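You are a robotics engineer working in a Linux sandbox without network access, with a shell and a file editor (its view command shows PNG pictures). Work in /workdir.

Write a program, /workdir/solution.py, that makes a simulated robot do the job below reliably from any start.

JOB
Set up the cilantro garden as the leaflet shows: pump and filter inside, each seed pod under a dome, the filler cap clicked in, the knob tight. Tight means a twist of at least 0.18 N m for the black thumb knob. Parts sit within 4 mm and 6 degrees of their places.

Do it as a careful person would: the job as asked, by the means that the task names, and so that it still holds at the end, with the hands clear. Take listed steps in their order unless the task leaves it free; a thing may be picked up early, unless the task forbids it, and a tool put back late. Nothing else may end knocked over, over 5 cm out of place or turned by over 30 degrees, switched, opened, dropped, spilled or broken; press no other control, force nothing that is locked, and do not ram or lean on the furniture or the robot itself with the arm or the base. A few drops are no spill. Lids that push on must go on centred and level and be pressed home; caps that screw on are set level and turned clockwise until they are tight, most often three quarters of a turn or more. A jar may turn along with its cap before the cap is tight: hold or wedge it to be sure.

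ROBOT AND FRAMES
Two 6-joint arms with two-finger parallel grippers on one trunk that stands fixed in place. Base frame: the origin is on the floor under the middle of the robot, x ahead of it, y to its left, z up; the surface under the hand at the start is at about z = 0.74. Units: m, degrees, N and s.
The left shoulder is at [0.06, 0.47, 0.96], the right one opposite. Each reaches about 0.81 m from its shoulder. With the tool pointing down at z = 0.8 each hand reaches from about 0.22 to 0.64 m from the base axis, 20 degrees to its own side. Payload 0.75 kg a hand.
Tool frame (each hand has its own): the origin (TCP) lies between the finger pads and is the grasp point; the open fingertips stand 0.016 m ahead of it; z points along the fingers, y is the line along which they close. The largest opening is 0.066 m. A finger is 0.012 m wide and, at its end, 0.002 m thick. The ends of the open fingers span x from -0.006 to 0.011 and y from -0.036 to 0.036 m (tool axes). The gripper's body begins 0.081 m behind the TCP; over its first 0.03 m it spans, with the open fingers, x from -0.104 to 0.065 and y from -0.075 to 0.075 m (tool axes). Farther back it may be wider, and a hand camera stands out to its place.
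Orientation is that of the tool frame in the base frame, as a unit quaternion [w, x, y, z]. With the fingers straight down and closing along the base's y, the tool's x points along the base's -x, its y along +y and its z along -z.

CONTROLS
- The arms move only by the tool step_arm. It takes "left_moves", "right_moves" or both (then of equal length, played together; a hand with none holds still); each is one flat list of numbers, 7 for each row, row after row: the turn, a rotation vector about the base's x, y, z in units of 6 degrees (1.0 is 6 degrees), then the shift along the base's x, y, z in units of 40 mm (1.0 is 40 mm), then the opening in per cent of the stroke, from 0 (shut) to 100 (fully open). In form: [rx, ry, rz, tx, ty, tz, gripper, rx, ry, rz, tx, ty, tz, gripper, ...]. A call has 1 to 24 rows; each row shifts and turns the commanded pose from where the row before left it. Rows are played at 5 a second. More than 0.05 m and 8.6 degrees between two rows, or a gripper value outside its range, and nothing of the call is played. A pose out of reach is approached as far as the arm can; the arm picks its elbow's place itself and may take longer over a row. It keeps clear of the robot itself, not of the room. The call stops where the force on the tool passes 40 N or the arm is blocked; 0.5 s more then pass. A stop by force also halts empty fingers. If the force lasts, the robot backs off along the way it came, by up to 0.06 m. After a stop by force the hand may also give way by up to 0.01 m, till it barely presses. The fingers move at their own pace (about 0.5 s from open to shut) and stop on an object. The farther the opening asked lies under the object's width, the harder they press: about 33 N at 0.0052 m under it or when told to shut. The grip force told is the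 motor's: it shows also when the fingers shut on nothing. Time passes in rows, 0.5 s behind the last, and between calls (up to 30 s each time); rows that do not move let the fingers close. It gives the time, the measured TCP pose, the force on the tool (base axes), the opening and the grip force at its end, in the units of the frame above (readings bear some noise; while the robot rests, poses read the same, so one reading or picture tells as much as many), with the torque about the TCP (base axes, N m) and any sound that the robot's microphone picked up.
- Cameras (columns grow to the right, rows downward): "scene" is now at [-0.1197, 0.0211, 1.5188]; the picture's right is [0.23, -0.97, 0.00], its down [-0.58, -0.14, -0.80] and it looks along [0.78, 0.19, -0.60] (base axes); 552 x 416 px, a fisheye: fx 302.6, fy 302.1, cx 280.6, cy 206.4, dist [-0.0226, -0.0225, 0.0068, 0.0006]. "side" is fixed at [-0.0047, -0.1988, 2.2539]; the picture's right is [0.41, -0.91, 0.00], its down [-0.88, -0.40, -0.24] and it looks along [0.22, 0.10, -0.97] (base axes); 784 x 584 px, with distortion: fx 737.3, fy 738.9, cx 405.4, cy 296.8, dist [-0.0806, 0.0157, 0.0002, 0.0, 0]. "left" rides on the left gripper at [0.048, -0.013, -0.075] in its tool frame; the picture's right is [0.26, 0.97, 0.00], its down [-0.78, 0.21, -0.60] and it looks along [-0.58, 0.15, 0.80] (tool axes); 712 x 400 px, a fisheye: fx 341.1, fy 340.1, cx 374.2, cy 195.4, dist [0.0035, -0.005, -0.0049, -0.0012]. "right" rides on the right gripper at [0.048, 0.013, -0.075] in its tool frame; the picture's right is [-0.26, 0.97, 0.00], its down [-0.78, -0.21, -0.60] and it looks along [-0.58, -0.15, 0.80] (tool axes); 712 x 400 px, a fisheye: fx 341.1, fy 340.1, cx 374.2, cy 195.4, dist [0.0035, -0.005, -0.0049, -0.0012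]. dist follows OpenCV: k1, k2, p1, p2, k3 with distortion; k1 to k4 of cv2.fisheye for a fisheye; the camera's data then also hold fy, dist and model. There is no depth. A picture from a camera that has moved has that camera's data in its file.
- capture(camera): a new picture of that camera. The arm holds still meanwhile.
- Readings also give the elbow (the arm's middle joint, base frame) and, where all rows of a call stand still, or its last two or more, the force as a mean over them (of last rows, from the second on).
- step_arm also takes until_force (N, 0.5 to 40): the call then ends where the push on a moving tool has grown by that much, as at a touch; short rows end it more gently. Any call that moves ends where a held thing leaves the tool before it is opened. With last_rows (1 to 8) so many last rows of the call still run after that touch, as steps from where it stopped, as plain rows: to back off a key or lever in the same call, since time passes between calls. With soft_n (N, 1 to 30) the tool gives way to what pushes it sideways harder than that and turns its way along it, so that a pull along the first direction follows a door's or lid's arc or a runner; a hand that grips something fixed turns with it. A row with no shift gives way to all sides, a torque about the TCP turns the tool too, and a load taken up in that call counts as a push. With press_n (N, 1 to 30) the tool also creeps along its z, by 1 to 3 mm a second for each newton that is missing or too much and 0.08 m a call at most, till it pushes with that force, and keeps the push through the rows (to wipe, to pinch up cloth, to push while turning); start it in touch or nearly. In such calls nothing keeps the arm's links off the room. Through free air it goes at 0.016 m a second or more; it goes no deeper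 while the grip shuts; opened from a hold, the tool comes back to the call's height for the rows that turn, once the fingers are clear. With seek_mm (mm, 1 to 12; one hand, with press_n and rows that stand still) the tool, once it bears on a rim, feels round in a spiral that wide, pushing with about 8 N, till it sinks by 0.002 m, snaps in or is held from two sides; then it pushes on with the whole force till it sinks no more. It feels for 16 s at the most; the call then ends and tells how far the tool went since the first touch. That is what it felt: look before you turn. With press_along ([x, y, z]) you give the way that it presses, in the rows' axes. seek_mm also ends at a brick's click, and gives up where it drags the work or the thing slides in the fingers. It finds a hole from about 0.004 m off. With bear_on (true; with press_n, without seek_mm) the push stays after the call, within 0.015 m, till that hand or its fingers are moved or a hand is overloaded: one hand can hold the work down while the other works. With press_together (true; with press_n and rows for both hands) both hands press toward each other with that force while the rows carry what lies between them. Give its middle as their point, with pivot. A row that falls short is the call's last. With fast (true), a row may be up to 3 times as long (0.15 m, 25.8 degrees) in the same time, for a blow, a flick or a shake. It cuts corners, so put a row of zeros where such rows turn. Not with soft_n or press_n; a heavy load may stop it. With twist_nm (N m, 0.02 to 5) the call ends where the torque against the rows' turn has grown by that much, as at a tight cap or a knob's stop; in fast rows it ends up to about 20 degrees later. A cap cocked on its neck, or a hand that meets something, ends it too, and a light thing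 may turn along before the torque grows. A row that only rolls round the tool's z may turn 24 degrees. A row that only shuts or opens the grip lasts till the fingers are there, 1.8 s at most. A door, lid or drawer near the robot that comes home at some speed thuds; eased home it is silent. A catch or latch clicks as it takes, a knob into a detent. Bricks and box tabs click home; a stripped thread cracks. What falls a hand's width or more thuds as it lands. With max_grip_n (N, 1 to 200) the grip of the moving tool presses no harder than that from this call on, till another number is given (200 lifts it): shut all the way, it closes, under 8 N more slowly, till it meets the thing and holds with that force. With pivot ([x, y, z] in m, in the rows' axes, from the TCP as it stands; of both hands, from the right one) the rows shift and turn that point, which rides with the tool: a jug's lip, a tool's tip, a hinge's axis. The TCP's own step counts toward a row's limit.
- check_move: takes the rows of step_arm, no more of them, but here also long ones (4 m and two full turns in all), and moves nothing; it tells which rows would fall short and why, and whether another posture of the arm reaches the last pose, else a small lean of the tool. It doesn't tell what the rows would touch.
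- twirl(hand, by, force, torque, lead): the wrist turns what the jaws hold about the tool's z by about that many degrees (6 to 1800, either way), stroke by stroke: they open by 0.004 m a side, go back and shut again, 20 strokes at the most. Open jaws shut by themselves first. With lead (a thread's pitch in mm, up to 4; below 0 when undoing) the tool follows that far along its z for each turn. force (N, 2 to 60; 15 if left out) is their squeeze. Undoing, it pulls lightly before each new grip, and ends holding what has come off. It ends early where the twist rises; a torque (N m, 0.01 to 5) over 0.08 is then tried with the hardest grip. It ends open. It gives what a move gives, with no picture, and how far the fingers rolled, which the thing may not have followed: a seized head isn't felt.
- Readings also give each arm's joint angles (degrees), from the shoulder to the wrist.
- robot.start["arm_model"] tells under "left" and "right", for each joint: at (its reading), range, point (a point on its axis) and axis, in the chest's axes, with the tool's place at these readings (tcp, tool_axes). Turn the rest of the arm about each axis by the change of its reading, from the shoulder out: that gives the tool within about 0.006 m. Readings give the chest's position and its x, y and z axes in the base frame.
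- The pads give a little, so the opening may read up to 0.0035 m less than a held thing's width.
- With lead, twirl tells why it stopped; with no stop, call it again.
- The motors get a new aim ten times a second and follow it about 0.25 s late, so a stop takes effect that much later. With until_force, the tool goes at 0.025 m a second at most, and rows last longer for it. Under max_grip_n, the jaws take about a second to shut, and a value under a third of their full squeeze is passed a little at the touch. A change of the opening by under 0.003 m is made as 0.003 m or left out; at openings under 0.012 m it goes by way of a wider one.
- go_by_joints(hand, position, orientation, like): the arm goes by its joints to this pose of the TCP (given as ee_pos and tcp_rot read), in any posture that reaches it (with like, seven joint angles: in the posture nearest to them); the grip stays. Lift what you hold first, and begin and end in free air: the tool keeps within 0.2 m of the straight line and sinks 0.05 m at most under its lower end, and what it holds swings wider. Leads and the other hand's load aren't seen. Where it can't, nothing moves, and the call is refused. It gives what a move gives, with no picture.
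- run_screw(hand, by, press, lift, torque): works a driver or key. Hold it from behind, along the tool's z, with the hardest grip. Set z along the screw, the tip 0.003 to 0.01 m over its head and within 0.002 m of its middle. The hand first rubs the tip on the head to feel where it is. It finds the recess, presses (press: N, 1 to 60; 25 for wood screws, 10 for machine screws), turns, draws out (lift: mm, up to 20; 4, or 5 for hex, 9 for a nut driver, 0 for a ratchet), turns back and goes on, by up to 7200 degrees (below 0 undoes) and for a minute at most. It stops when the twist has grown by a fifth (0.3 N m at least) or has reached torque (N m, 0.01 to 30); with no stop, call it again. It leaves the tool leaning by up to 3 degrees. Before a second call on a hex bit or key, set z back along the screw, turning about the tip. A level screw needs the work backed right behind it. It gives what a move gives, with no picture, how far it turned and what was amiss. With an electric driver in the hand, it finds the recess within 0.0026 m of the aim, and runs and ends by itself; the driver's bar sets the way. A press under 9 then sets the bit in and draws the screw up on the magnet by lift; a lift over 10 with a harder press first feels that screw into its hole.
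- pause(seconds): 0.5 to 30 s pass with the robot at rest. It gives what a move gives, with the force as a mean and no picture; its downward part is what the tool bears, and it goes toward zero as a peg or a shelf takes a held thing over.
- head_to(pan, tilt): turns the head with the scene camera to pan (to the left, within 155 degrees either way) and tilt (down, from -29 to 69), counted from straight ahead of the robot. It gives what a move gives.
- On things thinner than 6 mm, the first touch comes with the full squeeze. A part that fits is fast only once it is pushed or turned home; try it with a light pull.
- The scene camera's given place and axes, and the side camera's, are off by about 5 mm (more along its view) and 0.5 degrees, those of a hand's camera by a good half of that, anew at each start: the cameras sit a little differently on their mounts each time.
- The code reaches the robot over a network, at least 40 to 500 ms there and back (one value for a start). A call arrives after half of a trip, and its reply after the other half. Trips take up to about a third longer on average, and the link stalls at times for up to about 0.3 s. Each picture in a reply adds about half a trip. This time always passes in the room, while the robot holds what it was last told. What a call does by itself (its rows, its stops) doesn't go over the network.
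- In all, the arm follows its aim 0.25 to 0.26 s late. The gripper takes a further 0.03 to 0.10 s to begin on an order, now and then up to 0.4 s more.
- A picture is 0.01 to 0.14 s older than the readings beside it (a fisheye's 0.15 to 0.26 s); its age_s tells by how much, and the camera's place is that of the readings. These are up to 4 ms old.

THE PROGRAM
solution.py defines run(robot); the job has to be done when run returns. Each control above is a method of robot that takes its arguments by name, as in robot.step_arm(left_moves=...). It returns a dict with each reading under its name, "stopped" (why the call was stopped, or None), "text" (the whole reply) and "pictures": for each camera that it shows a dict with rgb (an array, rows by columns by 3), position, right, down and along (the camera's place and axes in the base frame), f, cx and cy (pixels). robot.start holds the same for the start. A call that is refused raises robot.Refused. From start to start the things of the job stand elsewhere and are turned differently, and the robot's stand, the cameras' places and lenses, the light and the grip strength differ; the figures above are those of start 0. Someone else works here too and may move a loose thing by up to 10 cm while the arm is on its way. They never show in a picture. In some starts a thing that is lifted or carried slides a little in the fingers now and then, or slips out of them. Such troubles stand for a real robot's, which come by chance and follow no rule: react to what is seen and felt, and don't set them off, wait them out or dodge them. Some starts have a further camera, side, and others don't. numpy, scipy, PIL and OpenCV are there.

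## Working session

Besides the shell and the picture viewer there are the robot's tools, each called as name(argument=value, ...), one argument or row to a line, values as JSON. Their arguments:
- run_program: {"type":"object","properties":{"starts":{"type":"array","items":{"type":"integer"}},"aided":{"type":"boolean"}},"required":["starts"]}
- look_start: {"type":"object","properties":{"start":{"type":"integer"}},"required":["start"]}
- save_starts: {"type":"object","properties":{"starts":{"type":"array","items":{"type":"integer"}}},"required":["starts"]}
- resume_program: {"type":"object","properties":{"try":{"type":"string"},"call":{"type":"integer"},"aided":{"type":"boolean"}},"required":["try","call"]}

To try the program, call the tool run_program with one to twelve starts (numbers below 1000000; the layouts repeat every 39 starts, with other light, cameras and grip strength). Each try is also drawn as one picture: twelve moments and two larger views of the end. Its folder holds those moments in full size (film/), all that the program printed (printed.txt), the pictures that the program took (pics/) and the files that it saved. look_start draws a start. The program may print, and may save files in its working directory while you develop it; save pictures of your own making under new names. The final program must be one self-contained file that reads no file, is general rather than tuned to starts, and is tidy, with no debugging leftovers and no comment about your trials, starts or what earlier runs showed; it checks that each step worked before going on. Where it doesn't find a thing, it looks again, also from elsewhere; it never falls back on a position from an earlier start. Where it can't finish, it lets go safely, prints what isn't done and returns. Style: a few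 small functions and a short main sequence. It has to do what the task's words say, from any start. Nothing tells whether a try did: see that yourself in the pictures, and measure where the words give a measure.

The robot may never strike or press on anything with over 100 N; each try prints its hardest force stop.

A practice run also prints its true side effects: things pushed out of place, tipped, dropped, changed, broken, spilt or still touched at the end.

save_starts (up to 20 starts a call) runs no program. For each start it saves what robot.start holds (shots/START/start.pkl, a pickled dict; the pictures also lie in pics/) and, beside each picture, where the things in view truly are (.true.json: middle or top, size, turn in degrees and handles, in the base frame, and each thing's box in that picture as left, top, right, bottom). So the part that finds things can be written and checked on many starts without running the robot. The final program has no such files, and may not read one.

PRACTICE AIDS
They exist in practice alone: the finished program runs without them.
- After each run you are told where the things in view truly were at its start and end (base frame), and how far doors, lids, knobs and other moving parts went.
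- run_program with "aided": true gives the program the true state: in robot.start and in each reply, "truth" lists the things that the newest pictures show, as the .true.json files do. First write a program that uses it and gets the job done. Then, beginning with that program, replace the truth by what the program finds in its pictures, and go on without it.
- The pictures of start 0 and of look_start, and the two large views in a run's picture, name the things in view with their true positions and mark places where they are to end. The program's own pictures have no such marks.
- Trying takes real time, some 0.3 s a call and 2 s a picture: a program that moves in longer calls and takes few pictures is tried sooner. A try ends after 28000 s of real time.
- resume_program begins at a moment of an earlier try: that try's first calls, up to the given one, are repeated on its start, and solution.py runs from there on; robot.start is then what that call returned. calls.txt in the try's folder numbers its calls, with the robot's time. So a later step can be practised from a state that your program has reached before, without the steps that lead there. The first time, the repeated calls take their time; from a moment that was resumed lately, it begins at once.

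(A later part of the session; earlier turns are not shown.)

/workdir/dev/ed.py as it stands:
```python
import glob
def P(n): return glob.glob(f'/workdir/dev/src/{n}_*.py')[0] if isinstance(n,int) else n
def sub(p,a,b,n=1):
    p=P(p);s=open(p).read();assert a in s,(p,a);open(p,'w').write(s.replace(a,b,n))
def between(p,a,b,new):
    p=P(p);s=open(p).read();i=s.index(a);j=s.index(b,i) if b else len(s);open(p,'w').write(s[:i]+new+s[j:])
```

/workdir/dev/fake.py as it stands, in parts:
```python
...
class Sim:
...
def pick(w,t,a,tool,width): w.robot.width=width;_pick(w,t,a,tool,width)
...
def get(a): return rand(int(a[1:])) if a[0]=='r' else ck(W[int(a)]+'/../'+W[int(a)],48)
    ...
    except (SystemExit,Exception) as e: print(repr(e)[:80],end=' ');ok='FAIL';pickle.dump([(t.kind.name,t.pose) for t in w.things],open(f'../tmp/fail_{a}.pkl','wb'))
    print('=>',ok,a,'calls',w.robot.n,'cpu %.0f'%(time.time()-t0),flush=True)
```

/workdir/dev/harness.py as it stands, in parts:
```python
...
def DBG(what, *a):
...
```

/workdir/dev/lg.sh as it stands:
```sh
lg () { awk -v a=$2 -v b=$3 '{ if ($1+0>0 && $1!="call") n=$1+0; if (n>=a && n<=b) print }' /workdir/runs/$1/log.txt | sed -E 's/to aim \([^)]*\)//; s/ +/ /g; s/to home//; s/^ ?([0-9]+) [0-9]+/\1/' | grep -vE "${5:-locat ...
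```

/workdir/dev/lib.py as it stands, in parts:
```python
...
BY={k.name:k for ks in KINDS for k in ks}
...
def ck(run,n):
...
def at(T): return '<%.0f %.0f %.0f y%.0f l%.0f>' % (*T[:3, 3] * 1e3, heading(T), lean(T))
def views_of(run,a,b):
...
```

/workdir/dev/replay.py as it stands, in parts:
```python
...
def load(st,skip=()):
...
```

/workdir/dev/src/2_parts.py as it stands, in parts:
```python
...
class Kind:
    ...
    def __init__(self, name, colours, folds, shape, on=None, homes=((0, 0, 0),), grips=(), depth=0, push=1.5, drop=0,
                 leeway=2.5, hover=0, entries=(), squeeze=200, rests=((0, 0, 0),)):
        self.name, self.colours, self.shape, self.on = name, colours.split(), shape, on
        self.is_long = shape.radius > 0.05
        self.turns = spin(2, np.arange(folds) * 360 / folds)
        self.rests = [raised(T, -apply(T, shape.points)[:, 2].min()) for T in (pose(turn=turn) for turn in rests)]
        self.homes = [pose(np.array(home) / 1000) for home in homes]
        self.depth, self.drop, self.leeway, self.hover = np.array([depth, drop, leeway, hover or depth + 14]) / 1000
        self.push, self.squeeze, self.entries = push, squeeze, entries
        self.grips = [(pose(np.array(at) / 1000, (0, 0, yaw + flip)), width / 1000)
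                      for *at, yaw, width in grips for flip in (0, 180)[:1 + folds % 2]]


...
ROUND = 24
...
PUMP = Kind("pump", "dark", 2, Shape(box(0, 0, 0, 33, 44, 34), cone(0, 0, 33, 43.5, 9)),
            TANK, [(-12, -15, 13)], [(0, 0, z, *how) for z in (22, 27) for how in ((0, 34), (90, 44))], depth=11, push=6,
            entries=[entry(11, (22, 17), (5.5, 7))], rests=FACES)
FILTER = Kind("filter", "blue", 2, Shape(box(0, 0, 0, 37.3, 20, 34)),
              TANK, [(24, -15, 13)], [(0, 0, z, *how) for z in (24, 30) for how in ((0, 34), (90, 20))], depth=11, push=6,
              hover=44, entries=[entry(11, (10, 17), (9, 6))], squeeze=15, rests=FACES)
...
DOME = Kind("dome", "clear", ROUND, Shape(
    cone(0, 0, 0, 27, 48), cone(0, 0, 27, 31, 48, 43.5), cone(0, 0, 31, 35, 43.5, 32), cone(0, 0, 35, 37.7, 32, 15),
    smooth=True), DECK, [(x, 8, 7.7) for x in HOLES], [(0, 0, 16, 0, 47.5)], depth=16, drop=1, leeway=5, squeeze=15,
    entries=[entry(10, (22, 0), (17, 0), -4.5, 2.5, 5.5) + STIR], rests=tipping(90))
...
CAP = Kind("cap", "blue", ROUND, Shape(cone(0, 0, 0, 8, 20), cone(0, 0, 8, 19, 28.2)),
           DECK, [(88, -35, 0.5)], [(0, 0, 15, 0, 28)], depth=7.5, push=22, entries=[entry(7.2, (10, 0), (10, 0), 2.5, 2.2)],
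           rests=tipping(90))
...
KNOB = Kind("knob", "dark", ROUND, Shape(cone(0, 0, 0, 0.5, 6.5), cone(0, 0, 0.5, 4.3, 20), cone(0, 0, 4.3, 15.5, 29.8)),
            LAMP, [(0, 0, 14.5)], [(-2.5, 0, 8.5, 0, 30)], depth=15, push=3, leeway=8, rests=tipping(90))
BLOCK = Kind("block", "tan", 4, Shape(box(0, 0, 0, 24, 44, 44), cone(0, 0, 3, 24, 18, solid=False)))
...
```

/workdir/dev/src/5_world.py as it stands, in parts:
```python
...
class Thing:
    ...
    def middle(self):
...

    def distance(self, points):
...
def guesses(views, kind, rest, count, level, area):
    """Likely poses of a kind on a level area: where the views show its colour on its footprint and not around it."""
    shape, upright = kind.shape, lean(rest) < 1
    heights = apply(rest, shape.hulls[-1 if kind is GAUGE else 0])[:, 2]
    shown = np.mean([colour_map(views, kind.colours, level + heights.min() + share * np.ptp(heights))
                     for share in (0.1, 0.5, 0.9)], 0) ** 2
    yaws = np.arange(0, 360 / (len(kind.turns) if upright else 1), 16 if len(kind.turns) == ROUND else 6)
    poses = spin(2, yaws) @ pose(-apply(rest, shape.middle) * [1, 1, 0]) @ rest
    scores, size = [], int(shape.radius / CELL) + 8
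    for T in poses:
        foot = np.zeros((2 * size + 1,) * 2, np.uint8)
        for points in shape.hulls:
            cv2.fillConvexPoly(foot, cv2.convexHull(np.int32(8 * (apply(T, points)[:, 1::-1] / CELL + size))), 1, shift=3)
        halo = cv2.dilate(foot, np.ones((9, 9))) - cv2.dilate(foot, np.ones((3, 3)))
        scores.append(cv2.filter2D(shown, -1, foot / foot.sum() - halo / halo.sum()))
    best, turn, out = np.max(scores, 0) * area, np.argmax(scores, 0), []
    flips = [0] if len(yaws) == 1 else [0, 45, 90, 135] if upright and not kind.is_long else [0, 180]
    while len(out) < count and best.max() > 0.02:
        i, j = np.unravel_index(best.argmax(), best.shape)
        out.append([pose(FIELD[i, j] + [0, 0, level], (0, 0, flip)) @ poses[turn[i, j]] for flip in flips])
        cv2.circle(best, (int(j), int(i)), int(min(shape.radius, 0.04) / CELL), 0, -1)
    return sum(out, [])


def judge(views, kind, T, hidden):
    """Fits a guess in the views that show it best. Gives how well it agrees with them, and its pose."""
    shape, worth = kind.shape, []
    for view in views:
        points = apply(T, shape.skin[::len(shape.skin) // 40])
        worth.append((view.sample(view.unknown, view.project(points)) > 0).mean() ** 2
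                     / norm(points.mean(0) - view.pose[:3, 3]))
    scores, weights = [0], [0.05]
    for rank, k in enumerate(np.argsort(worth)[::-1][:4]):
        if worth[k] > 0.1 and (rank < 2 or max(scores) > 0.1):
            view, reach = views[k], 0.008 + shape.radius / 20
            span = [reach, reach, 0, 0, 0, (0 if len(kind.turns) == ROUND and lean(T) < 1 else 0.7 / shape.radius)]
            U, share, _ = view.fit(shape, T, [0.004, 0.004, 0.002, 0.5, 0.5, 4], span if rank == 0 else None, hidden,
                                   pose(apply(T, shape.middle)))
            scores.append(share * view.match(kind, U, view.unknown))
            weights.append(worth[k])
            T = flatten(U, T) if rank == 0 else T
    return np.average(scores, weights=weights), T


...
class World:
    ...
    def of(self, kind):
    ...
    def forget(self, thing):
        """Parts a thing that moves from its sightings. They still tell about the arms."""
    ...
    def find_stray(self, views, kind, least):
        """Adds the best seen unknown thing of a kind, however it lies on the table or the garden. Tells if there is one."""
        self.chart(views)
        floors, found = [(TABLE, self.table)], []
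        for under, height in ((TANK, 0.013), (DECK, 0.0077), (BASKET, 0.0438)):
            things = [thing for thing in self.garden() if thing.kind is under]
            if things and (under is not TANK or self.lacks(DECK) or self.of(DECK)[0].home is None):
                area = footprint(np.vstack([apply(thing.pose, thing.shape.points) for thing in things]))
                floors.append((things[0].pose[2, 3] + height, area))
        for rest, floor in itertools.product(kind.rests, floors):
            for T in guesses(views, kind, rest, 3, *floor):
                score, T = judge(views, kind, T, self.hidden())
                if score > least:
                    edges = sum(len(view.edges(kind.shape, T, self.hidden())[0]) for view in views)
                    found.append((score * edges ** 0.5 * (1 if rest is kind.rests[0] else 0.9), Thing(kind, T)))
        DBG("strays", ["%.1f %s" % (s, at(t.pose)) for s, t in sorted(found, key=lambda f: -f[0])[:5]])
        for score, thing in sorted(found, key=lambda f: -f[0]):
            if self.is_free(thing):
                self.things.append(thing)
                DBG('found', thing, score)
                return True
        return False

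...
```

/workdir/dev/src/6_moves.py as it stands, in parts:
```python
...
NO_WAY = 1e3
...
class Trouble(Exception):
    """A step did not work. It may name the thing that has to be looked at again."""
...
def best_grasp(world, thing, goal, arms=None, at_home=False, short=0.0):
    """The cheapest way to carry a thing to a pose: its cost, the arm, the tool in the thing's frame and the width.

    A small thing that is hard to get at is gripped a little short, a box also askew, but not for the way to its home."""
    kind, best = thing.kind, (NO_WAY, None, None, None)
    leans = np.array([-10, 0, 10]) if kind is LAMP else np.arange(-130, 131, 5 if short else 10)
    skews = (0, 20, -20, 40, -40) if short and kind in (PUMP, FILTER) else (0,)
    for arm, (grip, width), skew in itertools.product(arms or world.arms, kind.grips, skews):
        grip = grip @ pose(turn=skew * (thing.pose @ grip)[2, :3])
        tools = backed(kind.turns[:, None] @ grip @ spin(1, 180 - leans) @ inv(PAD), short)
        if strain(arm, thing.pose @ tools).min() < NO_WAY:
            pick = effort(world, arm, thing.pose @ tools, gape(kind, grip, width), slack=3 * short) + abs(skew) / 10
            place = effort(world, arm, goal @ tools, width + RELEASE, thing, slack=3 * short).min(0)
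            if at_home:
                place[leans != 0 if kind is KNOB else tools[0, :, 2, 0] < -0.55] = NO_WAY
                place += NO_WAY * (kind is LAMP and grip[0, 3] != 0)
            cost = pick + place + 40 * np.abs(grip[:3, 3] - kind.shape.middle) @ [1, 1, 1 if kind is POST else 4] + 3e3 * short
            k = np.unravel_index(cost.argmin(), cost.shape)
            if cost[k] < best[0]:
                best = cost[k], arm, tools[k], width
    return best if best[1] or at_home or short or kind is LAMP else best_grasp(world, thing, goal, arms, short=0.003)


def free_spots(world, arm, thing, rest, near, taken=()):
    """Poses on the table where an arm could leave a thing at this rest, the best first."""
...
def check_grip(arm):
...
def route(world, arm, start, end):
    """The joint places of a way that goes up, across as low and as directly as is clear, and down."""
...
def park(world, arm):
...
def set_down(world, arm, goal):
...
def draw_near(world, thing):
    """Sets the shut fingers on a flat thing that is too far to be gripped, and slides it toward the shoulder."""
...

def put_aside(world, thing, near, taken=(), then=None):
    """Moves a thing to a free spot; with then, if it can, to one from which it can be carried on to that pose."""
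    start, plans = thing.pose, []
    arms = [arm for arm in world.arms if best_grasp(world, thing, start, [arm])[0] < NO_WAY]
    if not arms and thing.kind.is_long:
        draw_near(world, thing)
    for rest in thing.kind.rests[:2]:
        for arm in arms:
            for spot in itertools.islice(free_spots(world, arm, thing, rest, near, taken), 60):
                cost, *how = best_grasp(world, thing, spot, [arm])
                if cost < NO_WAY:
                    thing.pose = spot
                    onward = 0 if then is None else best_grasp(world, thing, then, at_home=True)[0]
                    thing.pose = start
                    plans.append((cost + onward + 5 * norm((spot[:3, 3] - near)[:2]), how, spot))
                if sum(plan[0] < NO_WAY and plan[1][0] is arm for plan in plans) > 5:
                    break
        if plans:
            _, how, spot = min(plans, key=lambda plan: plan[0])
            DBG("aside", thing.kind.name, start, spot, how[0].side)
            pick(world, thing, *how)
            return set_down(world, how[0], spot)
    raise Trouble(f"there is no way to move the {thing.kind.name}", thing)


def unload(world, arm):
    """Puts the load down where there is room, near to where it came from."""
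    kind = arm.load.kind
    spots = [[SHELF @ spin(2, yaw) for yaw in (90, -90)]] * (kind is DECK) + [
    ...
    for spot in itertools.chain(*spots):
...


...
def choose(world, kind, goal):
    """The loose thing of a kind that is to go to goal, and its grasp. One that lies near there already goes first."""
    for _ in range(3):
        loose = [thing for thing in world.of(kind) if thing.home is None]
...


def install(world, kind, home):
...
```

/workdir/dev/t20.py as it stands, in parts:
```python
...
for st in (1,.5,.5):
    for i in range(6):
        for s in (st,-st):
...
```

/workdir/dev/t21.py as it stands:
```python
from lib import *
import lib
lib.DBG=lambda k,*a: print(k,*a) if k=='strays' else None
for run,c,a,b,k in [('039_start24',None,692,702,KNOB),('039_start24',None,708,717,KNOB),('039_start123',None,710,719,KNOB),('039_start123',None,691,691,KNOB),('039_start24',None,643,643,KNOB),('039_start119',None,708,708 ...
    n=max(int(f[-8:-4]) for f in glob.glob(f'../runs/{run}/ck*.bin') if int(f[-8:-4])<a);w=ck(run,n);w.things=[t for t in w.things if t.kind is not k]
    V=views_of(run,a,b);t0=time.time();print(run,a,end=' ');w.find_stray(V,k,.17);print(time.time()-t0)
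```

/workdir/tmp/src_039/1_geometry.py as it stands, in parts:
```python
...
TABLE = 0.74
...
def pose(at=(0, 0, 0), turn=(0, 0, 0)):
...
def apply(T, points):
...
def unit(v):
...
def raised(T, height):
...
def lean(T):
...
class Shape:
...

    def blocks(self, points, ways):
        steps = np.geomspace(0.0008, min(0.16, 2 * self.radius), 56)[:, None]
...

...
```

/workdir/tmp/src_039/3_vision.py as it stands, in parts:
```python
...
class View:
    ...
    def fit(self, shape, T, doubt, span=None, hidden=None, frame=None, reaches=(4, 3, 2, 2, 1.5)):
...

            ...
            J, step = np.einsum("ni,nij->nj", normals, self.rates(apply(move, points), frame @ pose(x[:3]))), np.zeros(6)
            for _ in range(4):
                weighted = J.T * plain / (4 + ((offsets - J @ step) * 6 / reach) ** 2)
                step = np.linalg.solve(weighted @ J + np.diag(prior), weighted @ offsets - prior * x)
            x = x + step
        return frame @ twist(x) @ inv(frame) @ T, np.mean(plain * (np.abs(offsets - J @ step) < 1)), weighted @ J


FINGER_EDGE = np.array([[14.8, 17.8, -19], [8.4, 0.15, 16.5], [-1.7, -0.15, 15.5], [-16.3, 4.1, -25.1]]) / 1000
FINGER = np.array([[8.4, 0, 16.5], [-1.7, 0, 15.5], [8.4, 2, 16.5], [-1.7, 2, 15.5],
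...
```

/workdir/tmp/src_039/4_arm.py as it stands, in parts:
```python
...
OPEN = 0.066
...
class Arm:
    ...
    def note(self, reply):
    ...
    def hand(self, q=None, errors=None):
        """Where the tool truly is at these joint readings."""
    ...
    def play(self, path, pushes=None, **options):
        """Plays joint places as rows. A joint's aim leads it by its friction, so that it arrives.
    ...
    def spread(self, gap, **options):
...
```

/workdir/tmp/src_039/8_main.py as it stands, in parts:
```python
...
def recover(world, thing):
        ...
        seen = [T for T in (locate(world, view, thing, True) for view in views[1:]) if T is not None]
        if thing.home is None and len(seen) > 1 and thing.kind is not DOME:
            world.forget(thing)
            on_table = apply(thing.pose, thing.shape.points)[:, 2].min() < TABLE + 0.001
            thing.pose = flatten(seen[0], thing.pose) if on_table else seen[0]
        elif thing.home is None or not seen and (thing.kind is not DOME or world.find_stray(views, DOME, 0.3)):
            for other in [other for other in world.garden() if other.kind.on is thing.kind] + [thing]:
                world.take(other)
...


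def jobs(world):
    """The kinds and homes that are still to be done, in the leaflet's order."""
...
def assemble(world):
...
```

```bash
cd /workdir/dev; . ~/.env; cat > e.py <<'E'
from ed import *
sub(5,'''    shape, upright = kind.shape, lean(rest) < 1
''','''    shape, upright = kind.shape, abs(rest[2, 2]) > 0.99
''')
sub(5,'''    flips = [0] if len(yaws) == 1 else [0, 45, 90, 135] if upright and not kind.is_long else [0, 180]
''','''    flips = [0] if len(yaws) == 1 else [0, 180] if kind.is_long else range(0, 180 if upright else 360, 45)
''')
sub(5,'''(0 if len(kind.turns) == ROUND and lean(T) < 1 else 0.7 / shape.radius)]''','''(0 if len(kind.turns) == ROUND and abs(T[2, 2]) > 0.99 else 0.7 / shape.radius)]''')
E
python e.py; OMP_NUM_THREADS=1 python t21.py
```

```text
039_start24 692 strays ['6.1 <493 260 755 y96 l90>', '4.9 <512 262 755 y-83 l90>', '3.7 <502 264 756 y-0 l180>', '2.8 <508 259 740 y-0 l0>', '1.9 <322 152 838 y-91 l90>']
3.8478705883026123
039_start24 708 strays ['6.9 <495 260 755 y99 l90>', '5.4 <513 262 755 y-84 l90>', '5.0 <505 262 740 y-0 l0>', '1.8 <322 158 838 y-46 l90>', '1.8 <324 150 838 y-92 l90>']
3.66439151763916
039_start123 710 strays ['12.0 <446 222 756 y0 l180>', '11.3 <445 221 740 y0 l0>', '3.1 <452 227 755 y-42 l90>', '0.6 <145 116 755 y121 l90>']
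6.187200546264648
039_start123 691 strays ['6.9 <444 545 740 y0 l0>', '4.7 <444 545 756 y-0 l180>', '1.8 <455 544 755 y-97 l90>', '1.6 <450 546 740 y0 l0>']
2.6853322982788086
039_start24 643 strays ['5.8 <275 261 740 y-0 l0>', '3.7 <275 261 756 y-0 l180>', '1.7 <282 268 755 y-42 l90>']
2.7743661403656006
039_start119 708 strays ['6.8 <414 336 740 y-0 l0>', '6.7 <414 335 740 y-0 l0>', '4.7 <415 336 756 y-0 l180>', '3.1 <416 337 740 y-0 l0>', '1.7 <421 344 755 y-43 l90>']
3.195774793624878
```

```bash
cd /workdir/dev; . ~/.env; cat > t22.py <<'E'
from lib import *
import lib,re
lib.DBG=lambda k,*a: print(' | '.join(a[0][:3])) if k=='strays' else None
for d in sorted(glob.glob('../runs/03[1679]_start*')):
    run=d.split('/')[-1];L=open(d+'/log.txt').read();seen=set()
    ev=[(int(m[0]),m[1],m[2],m[3]) for m in re.findall(r'^ *(\d+) +\d+ found +(\w+) (<.*>) (\S+)',L,re.M) if int(m[0])>50]
    for (n0,k0,_,_),(n,k,p,s) in zip(ev,ev[1:]):
        if k0!=k or n-n0>16 or n==n0 or k in seen or BY[k].is_long: continue
        seen.add(k);k=BY[k]
        try:
            c=max(int(f[-8:-4]) for f in glob.glob(f'../runs/{run}/ck*.bin') if int(f[-8:-4])<n0);w=ck(run,c);V=views_of(run,n0+1,n)
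            nxt=min(int(f[-8:-4]) for f in glob.glob(f'../runs/{run}/ck*.bin') if int(f[-8:-4])>=n);w=ck(run,nxt)
        except Exception as e: continue
        xy=np.array(p[1:].split()[:2],float)/1e3;t=min(w.of(k),key=lambda t:norm(t.pose[:2,3]-xy));w.things.remove(t)
        print(run,n,k.name,p,s,end=' -> ');w.find_stray(V,k,.17)
E
OMP_NUM_THREADS=1 timeout 500 python t22.py;  cat ../tmp/f1.txt ../tmp/f2.txt | grep -o '=>.*' | grep -c OK; grep FAIL ../tmp/f[12].txt
```

```text
031_start40 416 pod <689 -158 740 y-0 l0> 0.47 -> 8.7 <689 -158 740 y-0 l0> | 3.5 <692 -156 786 y0 l180> | 1.4 <453 -446 740 y-0 l0>
031_start46 428 pod <586 -624 750 y38 l86> 0.28 -> 5.1 <586 -615 750 y28 l86> | 3.0 <613 -657 750 y-143 l86> | 1.7 <545 -463 740 y-0 l0>
031_start50 208 filter <201 240 740 y48 l0> 0.65 -> 9.7 <201 240 740 y48 l0> | 5.0 <189 250 757 y49 l90> | 4.7 <217 226 757 y-131 l90>
036_start12 384 pod <670 -120 750 y-3 l86> 0.46 -> 7.1 <670 -120 750 y-3 l86>
036_start13 282 basket <677 -51 740 y0 l0> 0.71 -> 14.7 <677 -51 740 y0 l0> | 12.9 <672 -52 740 y0 l0> | 2.1 <813 -335 752 y-100 l77>
036_start14 328 basket <682 -73 740 y0 l0> 0.69 -> 9.8 <682 -73 740 y0 l0> | 2.5 <720 -42 752 y-52 l77> | 2.2 <671 -84 752 y125 l77>
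036_start15 303 filter <296 20 763 y-88 l90> 0.23 -> 4.9 <277 0 763 y1 l90> | 4.3 <315 1 763 y-179 l90> | 3.7 <296 21 763 y-88 l90>
036_start16 179 pump <398 443 740 y46 l0> 0.62 -> 14.4 <398 443 740 y46 l0> | 10.4 <410 431 757 y-135 l90> | 10.3 <386 455 757 y44 l90>
036_start17 267 filter <402 598 750 y178 l90> 0.74 -> 15.0 <402 598 750 y178 l90> | 15.0 <364 599 750 y-2 l90> | 7.2 <383 618 750 y-92 l90>
036_start17 644 dome <653 32 740 y0 l0> 0.47 -> 5.8 <653 32 740 y0 l0> | 3.5 <659 30 764 y-127 l90> | 3.3 <647 36 778 y0 l180>
036_start19 132 pump <657 -65 740 y37 l0> 0.77 -> 14.2 <657 -64 740 y37 l0> | 9.4 <665 -79 757 y-143 l90> | 9.4 <645 -53 757 y38 l90>
036_start79 466 pod <687 -160 740 y-0 l0> 0.70 -> 7.4 <687 -160 740 y-0 l0> | 2.8 <678 -164 750 y108 l86> | 2.3 <722 -145 750 y-65 l86>
036_start89 584 dome <513 -277 740 y0 l0> 0.34 -> 6.9 <513 -277 740 y-0 l0>
037_start17 149 pump <279 241 740 y-16 l0> 0.49 -> 11.6 <279 241 740 y-16 l0> | 7.9 <274 224 757 y164 l90> | 7.8 <282 256 757 y-13 l90>
037_start17 540 dome <467 -441 778 y-148 l180> 0.62 -> 14.1 <467 -441 778 y0 l180> | 7.1 <464 -446 740 y-0 l0> | 6.6 <481 -452 764 y-131 l90>
037_start52 91 pod <376 -143 750 y52 l86> 0.45 -> 7.7 <376 -143 750 y52 l86> | 2.8 <413 -170 750 y-129 l86>
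037_start55 429 pod <543 -265 740 y0 l0> 0.59 -> 10.8 <543 -265 740 y0 l0> | 3.1 <542 -262 786 y-0 l180>
037_start58 439 pod <505 -185 750 y26 l86> 0.49 -> 8.6 <505 -185 750 y27 l86> | 3.6 <532 -224 750 y-140 l86>
039_start119 400 basket <373 -305 740 y0 l0> 0.70 -> 16.0 <373 -305 740 y0 l0>
039_start123 302 basket <456 -523 740 y0 l0> 0.77 -> 18.2 <456 -523 740 y0 l0>
039_start123 719 knob <445 220 740 y0 l0> 0.67 -> 12.0 <446 222 756 y0 l180> | 11.3 <445 221 740 y0 l0> | 3.1 <452 227 755 y-42 l90>
039_start125 279 pod <507 -312 750 y-176 l86> 0.32 -> 5.2 <507 -312 750 y-176 l86> | 2.9 <502 -264 750 y4 l86>
039_start24 702 knob <508 259 740 y0 l0> 0.18 -> 6.1 <493 260 755 y96 l90> | 4.9 <512 262 755 y-83 l90> | 3.7 <502 264 756 y-0 l180>
039_start26 150 filter <589 2 750 y2 l90> 0.65 -> 7.6 <626 3 750 y-178 l90> | 7.5 <589 2 750 y2 l90> | 4.5 <609 -17 750 y93 l90>
039_start94 521 dome <390 -600 740 y-0 l0> 0.33 -> 6.8 <390 -600 740 y-0 l0> | 4.4 <228 -515 764 y-178 l90> | 3.9 <211 -499 764 y96 l90>
21
```

```bash
cd /workdir/dev; . ~/.env; cat > e.py <<'E'
from ed import *
sub(5,'score * edges ** 0.5 * (1 if rest is kind.rests[0] else 0.9)','score * edges ** 0.5')
sub(8,'''        if thing.home is None and len(seen) > 1 and thing.kind is not DOME:
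            world.forget(thing)
            on_table = apply(thing.pose, thing.shape.points)[:, 2].min() < TABLE + 0.001
''','''        on_table = apply(thing.pose, thing.shape.points)[:, 2].min() < TABLE + 0.001
        if thing.home is None and len(seen) > 1 and (thing.kind.is_long or not on_table and thing.kind is not DOME):
            world.forget(thing)
''')
E
python e.py; . lg.sh; lg 039_start125 255 300 150 | grep -v ' over \| hold ' | head -40; cat ../tmp/f1.txt ../tmp/f2.txt | grep -o '=>.*' | grep -c OK; grep FAIL ../tmp/f[12].txt
cat > t23.py <<'E'
from fake import *
import fake
# every small kind in every rest, at a few places: can it be brought home?
for a in sys.argv[1:]:
  r=np.random.default_rng(int(a))
  w=get(a);w.robot=Sim()
  for arm in w.arms: arm.robot=w.robot;arm.parked=False;arm.note(w.robot.start)
  for t in w.things:
    k=t.kind
    if not k.is_long and k is not BLOCK and (len(k.homes)==1 or r.random()<.4):
        rest=k.rests[r.integers(1,3)];T0=t.pose;t.pose=pose((*t.middle()[:2],TABLE),(0,0,r.uniform(-180,180)))@pose(-apply(rest,k.shape.middle)*[1,1,0])@rest
        if min(o.distance(apply(t.pose,t.shape.points)).min() for o in w.things if o is not t)<0: t.pose=T0
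  ok='OK';print(a,end=' ');t0=time.time()
  def rec3(w,t):
      print('LOST',t.kind.name,at(t.pose),end=' ');t.pose=pose((*t.middle()[:2],TABLE))@t.kind.rests[0]
      if t not in w.things or getattr(t,'lost',0): raise SystemExit
      t.lost=1
  lib.recover=rec3
  try: assemble(w)
  except (SystemExit,Exception) as e: print(repr(e)[:80],end=' ');ok='FAIL'
  print('=>',ok,a,'calls',w.robot.n,'cpu %.0f'%(time.time()-t0),flush=True)
E
pkill -f fake.py; export OMP_NUM_THREADS=1; (python t23.py 0 2 4 6 8 > ../tmp/f3.txt 2>&1 &); (python t23.py 1 3 5 7 9 > ../tmp/f4.txt 2>&1 &); sleep 200; cat ../tmp/f3.txt ../tmp/f4.txt
```

```text
255 locate basket share 0.72 [0.3 -1.1 0.2 | -0.8 0.3 0.0]
255 seat basket (1.0 0.2 -0.1 | -0.3 -0.8 0.0) 0.8
255 step ===== pod cpu 101
255 plan pod <511 -350 740 y-0 l0> cost 2.6 ('right', '<514 -350 787 y180 l180>', 0.0255)
259 locate pod share 0.01 [-0.6 0.1 -0.0 | 0.0 -0.0 -0.0]
Trouble: the pod is not where it was
270 locate pod share 0.02 [-1.4 -0.6 -0.4 | 0.1 -0.2 -0.0]
270 locate pod share 0.03 [-0.6 0.6 0.0 | -0.1 -0.1 -0.0]
270 locate pod share 0.05 [-0.9 -0.4 -0.1 | 0.1 0.3 0.0]
270 found pod <507 -311 750 y-177 l86> 0.41
279 found pod <507 -312 750 y-176 l86> 0.32
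279 map 22 things
279 step ===== pod cpu 115
279 plan pod <551 -400 740 y3 l0> cost 2.6 ('right', '<554 -400 787 y-177 l180>', 0.0255)
282 locate pod share 0.65 [-0.5 0.1 0.5 | 0.0 -0.0 0.0]
286 grip pod right gap 24.6 grip 12.5 [-0.1 -0.3 -0.5 | -0.3 0.1 -0.1]
294 in pod  (0.4 0.1 12.4 | 0.0 -0.6 0.5) gap 24.3 F [0.28 0.5 1.29] 
299 locate pod share 0.77 [-0.8 0.5 -0.1 | 0.7 0.9 -0.0]
299 seat pod (0.0 -1.3 -0.2 | -0.9 0.7 -0.1) 1.1
299 step ===== pod cpu 118
299 plan pod <344 -332 740 y2 l0> cost 5.3 ('right', '<351 -329 784 y-163 l150>', 0.0255)
23
0 deL3 Trouble: there is no way to pull the tank near
AttributeError("'NoneType' object has no attribute 'kind'") => FAIL 0 calls 16 cpu 60
1 deR3 ASIDE basket r ASIDE pump l ASIDE pod r ASIDE dome r PULL PULL puL1 filter! ASIDE filter l fiL3 deL3 baR2 baR5 baR2 baR3 poR3 poR9 poR10 pod! Trouble: there is no way to move the pod
LOST pod <708 -178 750 y-132 l86> pod! ASIDE pod r poR4 doR1 doR3 doR1 doR7 gaL8 cap! Trouble: there is no way to move the cap
LOST cap <523 128 759 y-128 l180> caL2 poL7 laL3 knob! ASIDE knob l knL2 => OK 1 calls 465 cpu 104
```

```bash
cd /workdir/dev; . ~/.env; pkill -f t23.py; cat ../tmp/f3.txt ../tmp/f4.txt | tail -n +4 | cut -c1-300; grep 'step' ../runs/039_start117/log.txt | awk '{print $1,$5}' | tr '\n' ' '; cat > t24.py <<'E'
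from fake import *
import re
run='039_start117';steps=re.findall(r'^ *(\d+) +\d+ step +===== (\w+)',open(f'../runs/{run}/log.txt').read(),re.M)
lib.DBG=lambda k,*a: LOG.append(a[3][0]+'%.0f'%lean(a[2])) if k=='aside' else None
for name in sys.argv[1:]:
  k=BY[name];n=int([a for a,b in steps if b==name][-1]);r=np.random.default_rng(1)
  for rest in k.rests[1:]:
    out=[];t0=time.time()
    for i in range(8):
        w=ck(run,n);w.robot=Sim()
        for arm in w.arms: arm.robot=w.robot;arm.parked=False;arm.note(w.robot.start)
        t=[t for t in w.of(k) if t.home is None][0]
        while 1:
            xy=r.uniform(.22,.62),r.uniform(-.5,.5)
            t.pose=pose((*xy,TABLE),(0,0,r.uniform(-180,180)))@pose(-apply(rest,k.shape.middle)*[1,1,0])@rest
            if min(o.distance(apply(t.pose,t.shape.points)).min() for o in w.things if o is not t)>.008: break
        LOG=[];p=at(t.pose)
        try: install(w,*jobs(w)[0]);out.append('+'.join(LOG) or 'ok')
        except Trouble as e: out.append('FAIL'+p+'+'.join(LOG))
    print(name,'%.0f'%lean(rest),' '.join(out),'cpu %.0f'%(time.time()-t0),flush=True)
E
cat > e.py <<'E'
from ed import *
sub(2,'[(0, 0, 15, 0, 28)]','[(0, 0, z, 0, 28) for z in (10, 15)]')
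E
python e.py; export OMP_NUM_THREADS=1; (python t24.py cap knob gauge pump > ../tmp/f3.txt 2>&1 &); python t24.py pod basket dome filter > ../tmp/f4.txt 2>&1; sleep 20; echo; cat ../tmp/f3.txt ../tmp/f4.txt
```

```text
LOST pod <708 -178 750 y-132 l86> pod! ASIDE pod r poR4 doR1 doR3 doR1 doR7 gaL8 cap! Trouble: there is no way to move the cap
LOST cap <523 128 759 y-128 l180> caL2 poL7 laL3 knob! ASIDE knob l knL2 => OK 1 calls 465 cpu 104
48 surveyed 48 pump 190 filter 213 deck 236 basket 257 basket 279 basket 298 basket 322 pod 341 pod 362 pod 383 pod 403 dome 424 dome 446 dome 471 dome 495 gauge 516 cap call snap'] 541 post 569 lamp 598 knob call in 686 tighten 
Still running in the background as job /tmp/bash_jobs.1000/0a97a090e759 (pid 25171).
```

```bash
cat /workdir/tmp/f3.txt /workdir/tmp/f4.txt
```

```text
cap 90 l0 r0 r0 FAIL<228 264 754 y14 l90>l90+l90+l90 l0 r0 r0 r0 cpu 560
pod 86 ok ok ok ok ok ok l86 r0 cpu 71
pod 180 FAIL<297 -418 786 y128 l180> l86 r86 l86 r86 r86 FAIL<230 173 786 y151 l180> l86 cpu 209
basket 77 ok ok ok ok ok ok l0 r0 cpu 16
basket 180 FAIL<297 -418 784 y128 l180> l77 FAIL<330 -493 784 y52 l180> l77 r77 r77 FAIL<230 173 784 y151 l180> l77 cpu 213
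dome 90 ok ok ok ok ok ok ok ok cpu 7
```

```bash
cd /workdir/dev; . ~/.env; cat ../tmp/f3.txt ../tmp/f4.txt | grep -v '^pod\|^basket'; pkill -f t24.py; cat > e.py <<'E'
from ed import *
sub(1,'''    def blocks(self, points, ways):''','''    def resting(self, T):
        """The pose T, raised or lowered till the shape touches z = 0."""
        return raised(T, -apply(T, self.points)[:, 2].min())

    def blocks(self, points, ways):''')
sub(2,'[raised(T, -apply(T, shape.points)[:, 2].min()) for T in (pose(turn=turn) for turn in rests)]','[shape.resting(pose(turn=turn)) for turn in rests]')
between(6,'def put_aside(','def unload(','''def plans_aside(world, arm, thing, rest, near, taken, then):
    """A few ways to carry a thing to a free spot, each with its cost, its grasp and the spot."""
    start, plans = thing.pose, []
    for spot in itertools.islice(free_spots(world, arm, thing, rest, near, taken), 60 if thing.kind.is_long else 32):
        cost, *how = best_grasp(world, thing, spot, [arm])
        if cost < NO_WAY:
            thing.pose = spot
            onward = 0 if then is None else best_grasp(world, thing, then, at_home=True)[0]
            thing.pose = start
            plans.append((cost + onward + 5 * norm((spot[:3, 3] - near)[:2]), how, spot))
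        if sum(plan[0] < NO_WAY for plan in plans) > 5:
            break
    return plans


def put_aside(world, thing, near, taken=(), then=None):
    """Moves a thing to a free spot; with then, if it can, to one from which it can be carried on to that pose.

    A small thing that can't be stood upright is let go tipped toward that, so that it falls over, or else as it lies."""
    kind, start = thing.kind, thing.pose
    arms = [arm for arm in world.arms if best_grasp(world, thing, start, [arm])[0] < NO_WAY]
    if not arms and kind.is_long:
        draw_near(world, thing)
    axis = unit(np.cross(start[:3, 2] + [0.001, 0, 0], [0, 0, 1]))
    tipped = [kind.shape.resting(pose(turn=axis * angle) @ start) for angle in (55, 0)]
    for rest in kind.rests if kind.is_long else kind.rests[:1] + tipped:
        stands = kind.is_long or lean(rest) < 1
        plans = [plan for arm in arms for plan in plans_aside(world, arm, thing, rest, near, taken, then if stands else None)]
        if plans:
            _, how, spot = min(plans, key=lambda plan: plan[0])
            DBG("aside", kind.name, start, spot, how[0].side)
            pick(world, thing, *how)
            set_down(world, how[0], spot)
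            if stands:
                return
            raise Trouble(f"the {kind.name} had to be tipped over", thing)
    raise Trouble(f"there is no way to move the {kind.name}", thing)


''')
s=open('t24.py').read()
s=s.replace('''        try: install(w,*jobs(w)[0]);out.append('+'.join(LOG) or 'ok')
        except Trouble as e: out.append('FAIL'+p+'+'.join(LOG))
''','''        for _ in range(4):
            try: install(w,*jobs(w)[0]);out.append('+'.join(LOG) or 'ok');break
            except Trouble as e:
                if 'tipped' not in str(e): out.append('FAIL'+p+'+'.join(LOG));break
                l=lean(t.pose);R=k.rests[0] if l<45 and k in (CAP,KNOB,PUMP,DOME) else k.rests[2] if l>170 or k is FILTER else k.rests[1]
                t.pose=pose((*t.middle()[:2],TABLE),(0,0,r.uniform(-180,180)))@pose(-apply(R,k.shape.middle)*[1,1,0])@R
        else: out.append('LOOP'+p+'+'.join(LOG))
''').replace('range(8)','range(6)')
open('t24.py','w').write(s)
E
python e.py; export OMP_NUM_THREADS=1; (python t24.py cap knob gauge pump > ../tmp/f3.txt 2>&1 &); (python t24.py pod basket dome filter > ../tmp/f4.txt 2>&1 &) ; cat build.py; cat x.py | head -30
```

```text
cap 90 l0 r0 r0 FAIL<228 264 754 y14 l90>l90+l90+l90 l0 r0 r0 r0 cpu 560
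dome 90 ok ok ok ok ok ok ok ok cpu 7
"""build.py [ck=runs/NNN/ckXXXX.bin] [stop=name] [extra=file] | final"""
import glob,sys,base64,re
o=dict(a.split('=') if '=' in a else (a,1) for a in sys.argv[1:])
src=''.join(open(f).read() for f in sorted(glob.glob('/workdir/dev/src/[1-8]_*.py')))
if 'final' in o:
    src=''.join(l for l in src.splitlines(True) if not l.strip().startswith('DBG(')).replace('def main(robot)','def run(robot)').rstrip()+'\n'
else:
    h=open('/workdir/dev/harness.py').read()
    if 'ck' in o:
        f=glob.glob(o['ck'])[0];h=h.replace('CHECKPOINT = None','CHECKPOINT = (%d, %r)'%(int(re.findall(r'ck(\d+)',f)[-1]),base64.b64encode(open(f,'rb').read()).decode()))
    if 'stop' in o: h=h.replace('STOP_AT = None','STOP_AT = %r'%o['stop'])
    src+=h+(open(o['extra']).read() if 'extra' in o else '')
compile(src,'s','exec');open('/workdir/solution.py','w').write(src);print(len(src.splitlines()),'lines',len(src))

Arm.axis=np.array([0,0,-1.])
def tighten(world, arm):
    H=arm.hand();total=0;arm.push=None;knob=arm.load
    def st(tag): DBG(tag, ((arm.hand()-H)[:3,3]*1e3).round(1), 'gap %.1f'%(arm.gap*1e3), arm.force.round(0), 'tz %.2f'%(arm.reply[arm.side+'_torque']@arm.hand()[:3,2]), arm.q[1:].round(1), 'tot %.0f'%total, (arm.reply['stopped'] or '')[:30])
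    def pic():
        world.picture();print('     ',[(t['centre'],t['yaw']) for t in SPY.truth if t['name'] in('garden tank','lamp post')])
    def z(): return H[2,3]-min(.0045,total/360*.0009)
    st('start');DBG('held',mm(arm.held),at(H))
    for k in range(26):
        if arm.q[5]>110: regrip(world,arm,z());st('regrip')
        a=arm.q[5];s=arm.roll(min(148,150-a),7,twist_nm=.15);total+=arm.q[5]-a;st('turn')
        if s: break
        if total>1500: pic()
    pic();regrip(world,arm,z());st('regrip')
    for k in range(30):
        a=arm.q[5];arm.roll(2,1.1);total+=arm.q[5]-a;st('fine')
        if k%3==2: pic()
        if abs(arm.reply[arm.side+'_torque'][2])>1.2: break
    arm.shift((0,0,.003));arm.spread(.06);st('open');knob.pose=arm.hand()@arm.held;arm.load=None;arm.shift((0,0,.01),3);locate(world,look(world,arm),knob,loose=True);DBG('z',knob.pose);arm.shift((0,0,.05),3);pic()
    raise Done()
```

```bash
cd /workdir/dev; . ~/.env; cat > e.py <<'E'
from ed import *
sub(6,'for angle in (55, 0)]','for angle in (min(55, lean(start)), 0)]')
E
python e.py; for r in ../runs/0[23]*_start*; do grep -q 'slipped out' $r/log.txt 2>/dev/null && { echo "== ${r##*/}"; grep -B3 -A2 'slipped out' $r/log.txt | grep -v locate | cut -c1-150; }; done | head -70; cat ../tmp/f3.txt ../tmp/f4.txt
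```

```text
== 021_start9
 562   970 grip    post left gap 25.0 grip 33.5 [1.3 0.2 -0.2 | -0.1 -0.1 -0.3]
   call 563 step_arm ['stopped in row 3 (left hand): the held thing left the tool; the commanded pose is now the measured one'] {}
Trouble: the post slipped out of the fingers
 574   991 found   post <367 426 747 y-1 l90> 0.84
== 023_start9
 561   969 grip    post left gap 25.0 grip 32.8 [-1.2 0.9 0.8 | 0.1 -0.1 0.1]
   call 563 step_arm ['stopped in row 5 (left hand): the held thing left the tool; the commanded pose is now the measured one'] {}
Trouble: the post slipped out of the fingers
 574   991 found   post <358 423 747 y13 l90> 0.69
== 031_start42
 391   783 grip    pod right gap 24.4 grip 16.4 [-1.3 -0.2 -1.6 | -0.4 0.1 0.1]
   call 393 step_arm ['heard: thud', 'stopped in row 13 (right hand): the held thing left the tool; the commanded pose is now the measured one'] {'hea
Trouble: the pod slipped out of the fingers
 404   814 found   pod <493 -246 750 y-119 l86> 0.48
== 031_start86
 419   760 grip    dome right gap 45.4 grip 14.8 [1.3 0.1 1.2 | -0.1 0.1 -0.4]
   call 421 step_arm ['stopped in row 5 (right hand): the held thing left the tool; the commanded pose is now the measured one'] {}
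Trouble: the dome slipped out of the fingers
 432   788 found   dome <562 -163 740 y-0 l0> 0.32
== 036_start12
 364   583 grip    pod right gap 24.1 grip 15.2 [-0.0 0.9 0.1 | 0.1 0.1 -0.2]
   call 366 step_arm ['stopped in row 5 (right hand): the held thing left the tool; the commanded pose is now the measured one'] {}
Trouble: the pod slipped out of the fingers
 378   612 found   pod <670 -119 750 y-2 l86> 0.46
== 037_start17
 124   217 grip    pump left gap 43.0 grip 33.2 [0.0 0.8 0.3 | 0.2 -0.2 0.2]
   call 126 step_arm ['heard: thud', 'stopped in row 8 (left hand): the held thing left the tool; the commanded pose is now the measured one'] {'heard
Trouble: the pump slipped out of the fingers
 138   244 found   pump <279 241 740 y-14 l0> 0.52
--
 518   845 grip    dome right gap 44.9 grip 14.3 [2.8 -0.3 0.7 | -0.1 -0.5 -0.2]
   call 520 step_arm ['stopped in row 4 (right hand): the held thing left the tool; the commanded pose is now the measured one'] {}
Trouble: the dome slipped out of the fingers
 531   867 found   dome <473 -444 740 y0 l0> 0.63
== 037_start53
  57    99 grip    deck right gap 13.6 grip 24.9 [2.8 1.6 2.7 | 0.5 -0.3 -0.3]
   call 59 step_arm ['stopped in row 3 (right hand): the held thing left the tool; the commanded pose is now the measured one'] {}
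Trouble: the deck slipped out of the fingers
  70   118 found   deck <344 -78 740 y-94 l0> 0.77
== 039_start123
 695  1250 grip    knob left gap 28.6 grip 27.7 [0.9 -1.2 0.3 | -0.2 0.1 0.5]
 696  1251 route   rise 0.22 bow 0.00 clear 0.028 beyond 0
   call 697 step_arm ['heard: thud', 'stopped in row 10 (left hand): the held thing left the tool; the commanded pose is now the measured one'] {'hear
Trouble: the knob slipped out of the fingers
 709  1286 found   knob <448 221 740 y-0 l0> 0.47
pod 86 ok ok ok ok ok ok cpu 5
```

```bash
cd /workdir/dev; . ~/.env; cat > x_drop.py <<'E'

_travel = travel
DROPS = None
def travel(world, arm, T):
    global DROPS, RNG
    if DROPS is None:
        RNG = np.random.default_rng(int(SPY.start['pictures']['scene']['rgb'].sum()) % 99991)
        DROPS = list(RNG.choice('pump filter deck basket basket pod dome gauge gauge cap cap post lamp knob knob'.split(), 4, replace=False)); print('DROPS', DROPS)
    if arm.load and arm.load.kind.name in DROPS:
        DROPS.remove(arm.load.kind.name)
        for other in world.arms:
            if other is not arm and not other.parked: park(world, other)
        arm.parked = False
        path = route(world, arm, arm.hand(), T); k = min(len(path) - 2, int(RNG.integers(3, 12)))
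        arm.play(path[:k]); print('FORCED DROP', arm.load.kind.name, at(arm.hand() @ arm.held))
        arm.opening = 100; arm.play(path[k:k + 2]); arm.spread(OPEN); arm.spread(0); check_grip(arm)
    _travel(world, arm, T)
E
sleep 150; cat ../tmp/f3.txt ../tmp/f4.txt
```

```text
cap 90 l0 r0 r0 l35 r0 l35 cpu 133
pod 86 ok ok ok ok ok ok cpu 5
pod 180 r125 l125 l125 FAIL<297 -418 786 y128 l180> l125+l32 FAIL<333 -285 786 y50 l180> cpu 93
basket 77 ok ok ok ok ok ok cpu 4
```

```bash
cd /workdir/dev; . ~/.env; pkill -f t24.py; cat > e.py <<'E'
from ed import *
sub(6,'np.arange(-130, 131, 5 if short else 10)','np.arange(-180, 180, 5 if short else 10)')
E
python e.py; export OMP_NUM_THREADS=1; sed -i 's/range(6)/range(4)/' t24.py; (python t24.py knob cap gauge pump > ../tmp/f3.txt 2>&1 &); (python t24.py pod basket dome filter > ../tmp/f4.txt 2>&1 &); sleep 240;  cat ../tmp/f3.txt ../tmp/f4.txt
```

```text
knob 90 l0 r0+l0 r0+l0 l35 cpu 102
pod 86 ok ok ok ok cpu 2
pod 180 r125 r125+r0 l125 l125+l0 cpu 115
basket 77 ok ok ok ok cpu 4
```

```bash
cd /workdir/dev; . ~/.env; cat ../tmp/f3.txt ../tmp/f4.txt; pkill -f t24.py; cat > e.py <<'E'
from ed import *
sub(6,'''    axis = unit(np.cross(start[:3, 2] + [0.001, 0, 0], [0, 0, 1]))
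    tipped = [kind.shape.resting(pose(turn=axis * angle) @ start) for angle in (min(55, lean(start)), 0)]
    for rest in kind.rests if kind.is_long else kind.rests[:1] + tipped:
''','''    axis = unit(np.cross(start[:3, 2] + [0.001, 0, 0], [0, 0, 1]))
    angles = [angle for angle in (lean(start), 55, 0) if angle <= min(lean(start), 120)]
    for rest in kind.rests if kind.is_long else [kind.shape.resting(pose(turn=axis * angle) @ start) for angle in angles]:
''')
E
python e.py; export OMP_NUM_THREADS=1; sed -i 's/range(4):$/range(3):/; s/for _ in range(3):/for _ in range(4):/' t24.py; (python t24.py gauge pump cap > ../tmp/f3.txt 2>&1 &); (python t24.py dome filter basket > ../tmp/f4.txt 2>&1 &); sleep 100;  cat ../tmp/f3.txt ../tmp/f4.txt
```

```text
knob 90 l0 r0+l0 r0+l0 l35 cpu 102
pod 86 ok ok ok ok cpu 2
pod 180 r125 r125+r0 l125 l125+l0 cpu 115
basket 77 ok ok ok ok cpu 4
gauge 84 ok r0 l30+l0 cpu 49
gauge 180 r125+r0 r125+r0 r125 cpu 20
dome 90 ok ok ok cpu 8
dome 180 r125+r35 r125+r35 l125 cpu 71
```

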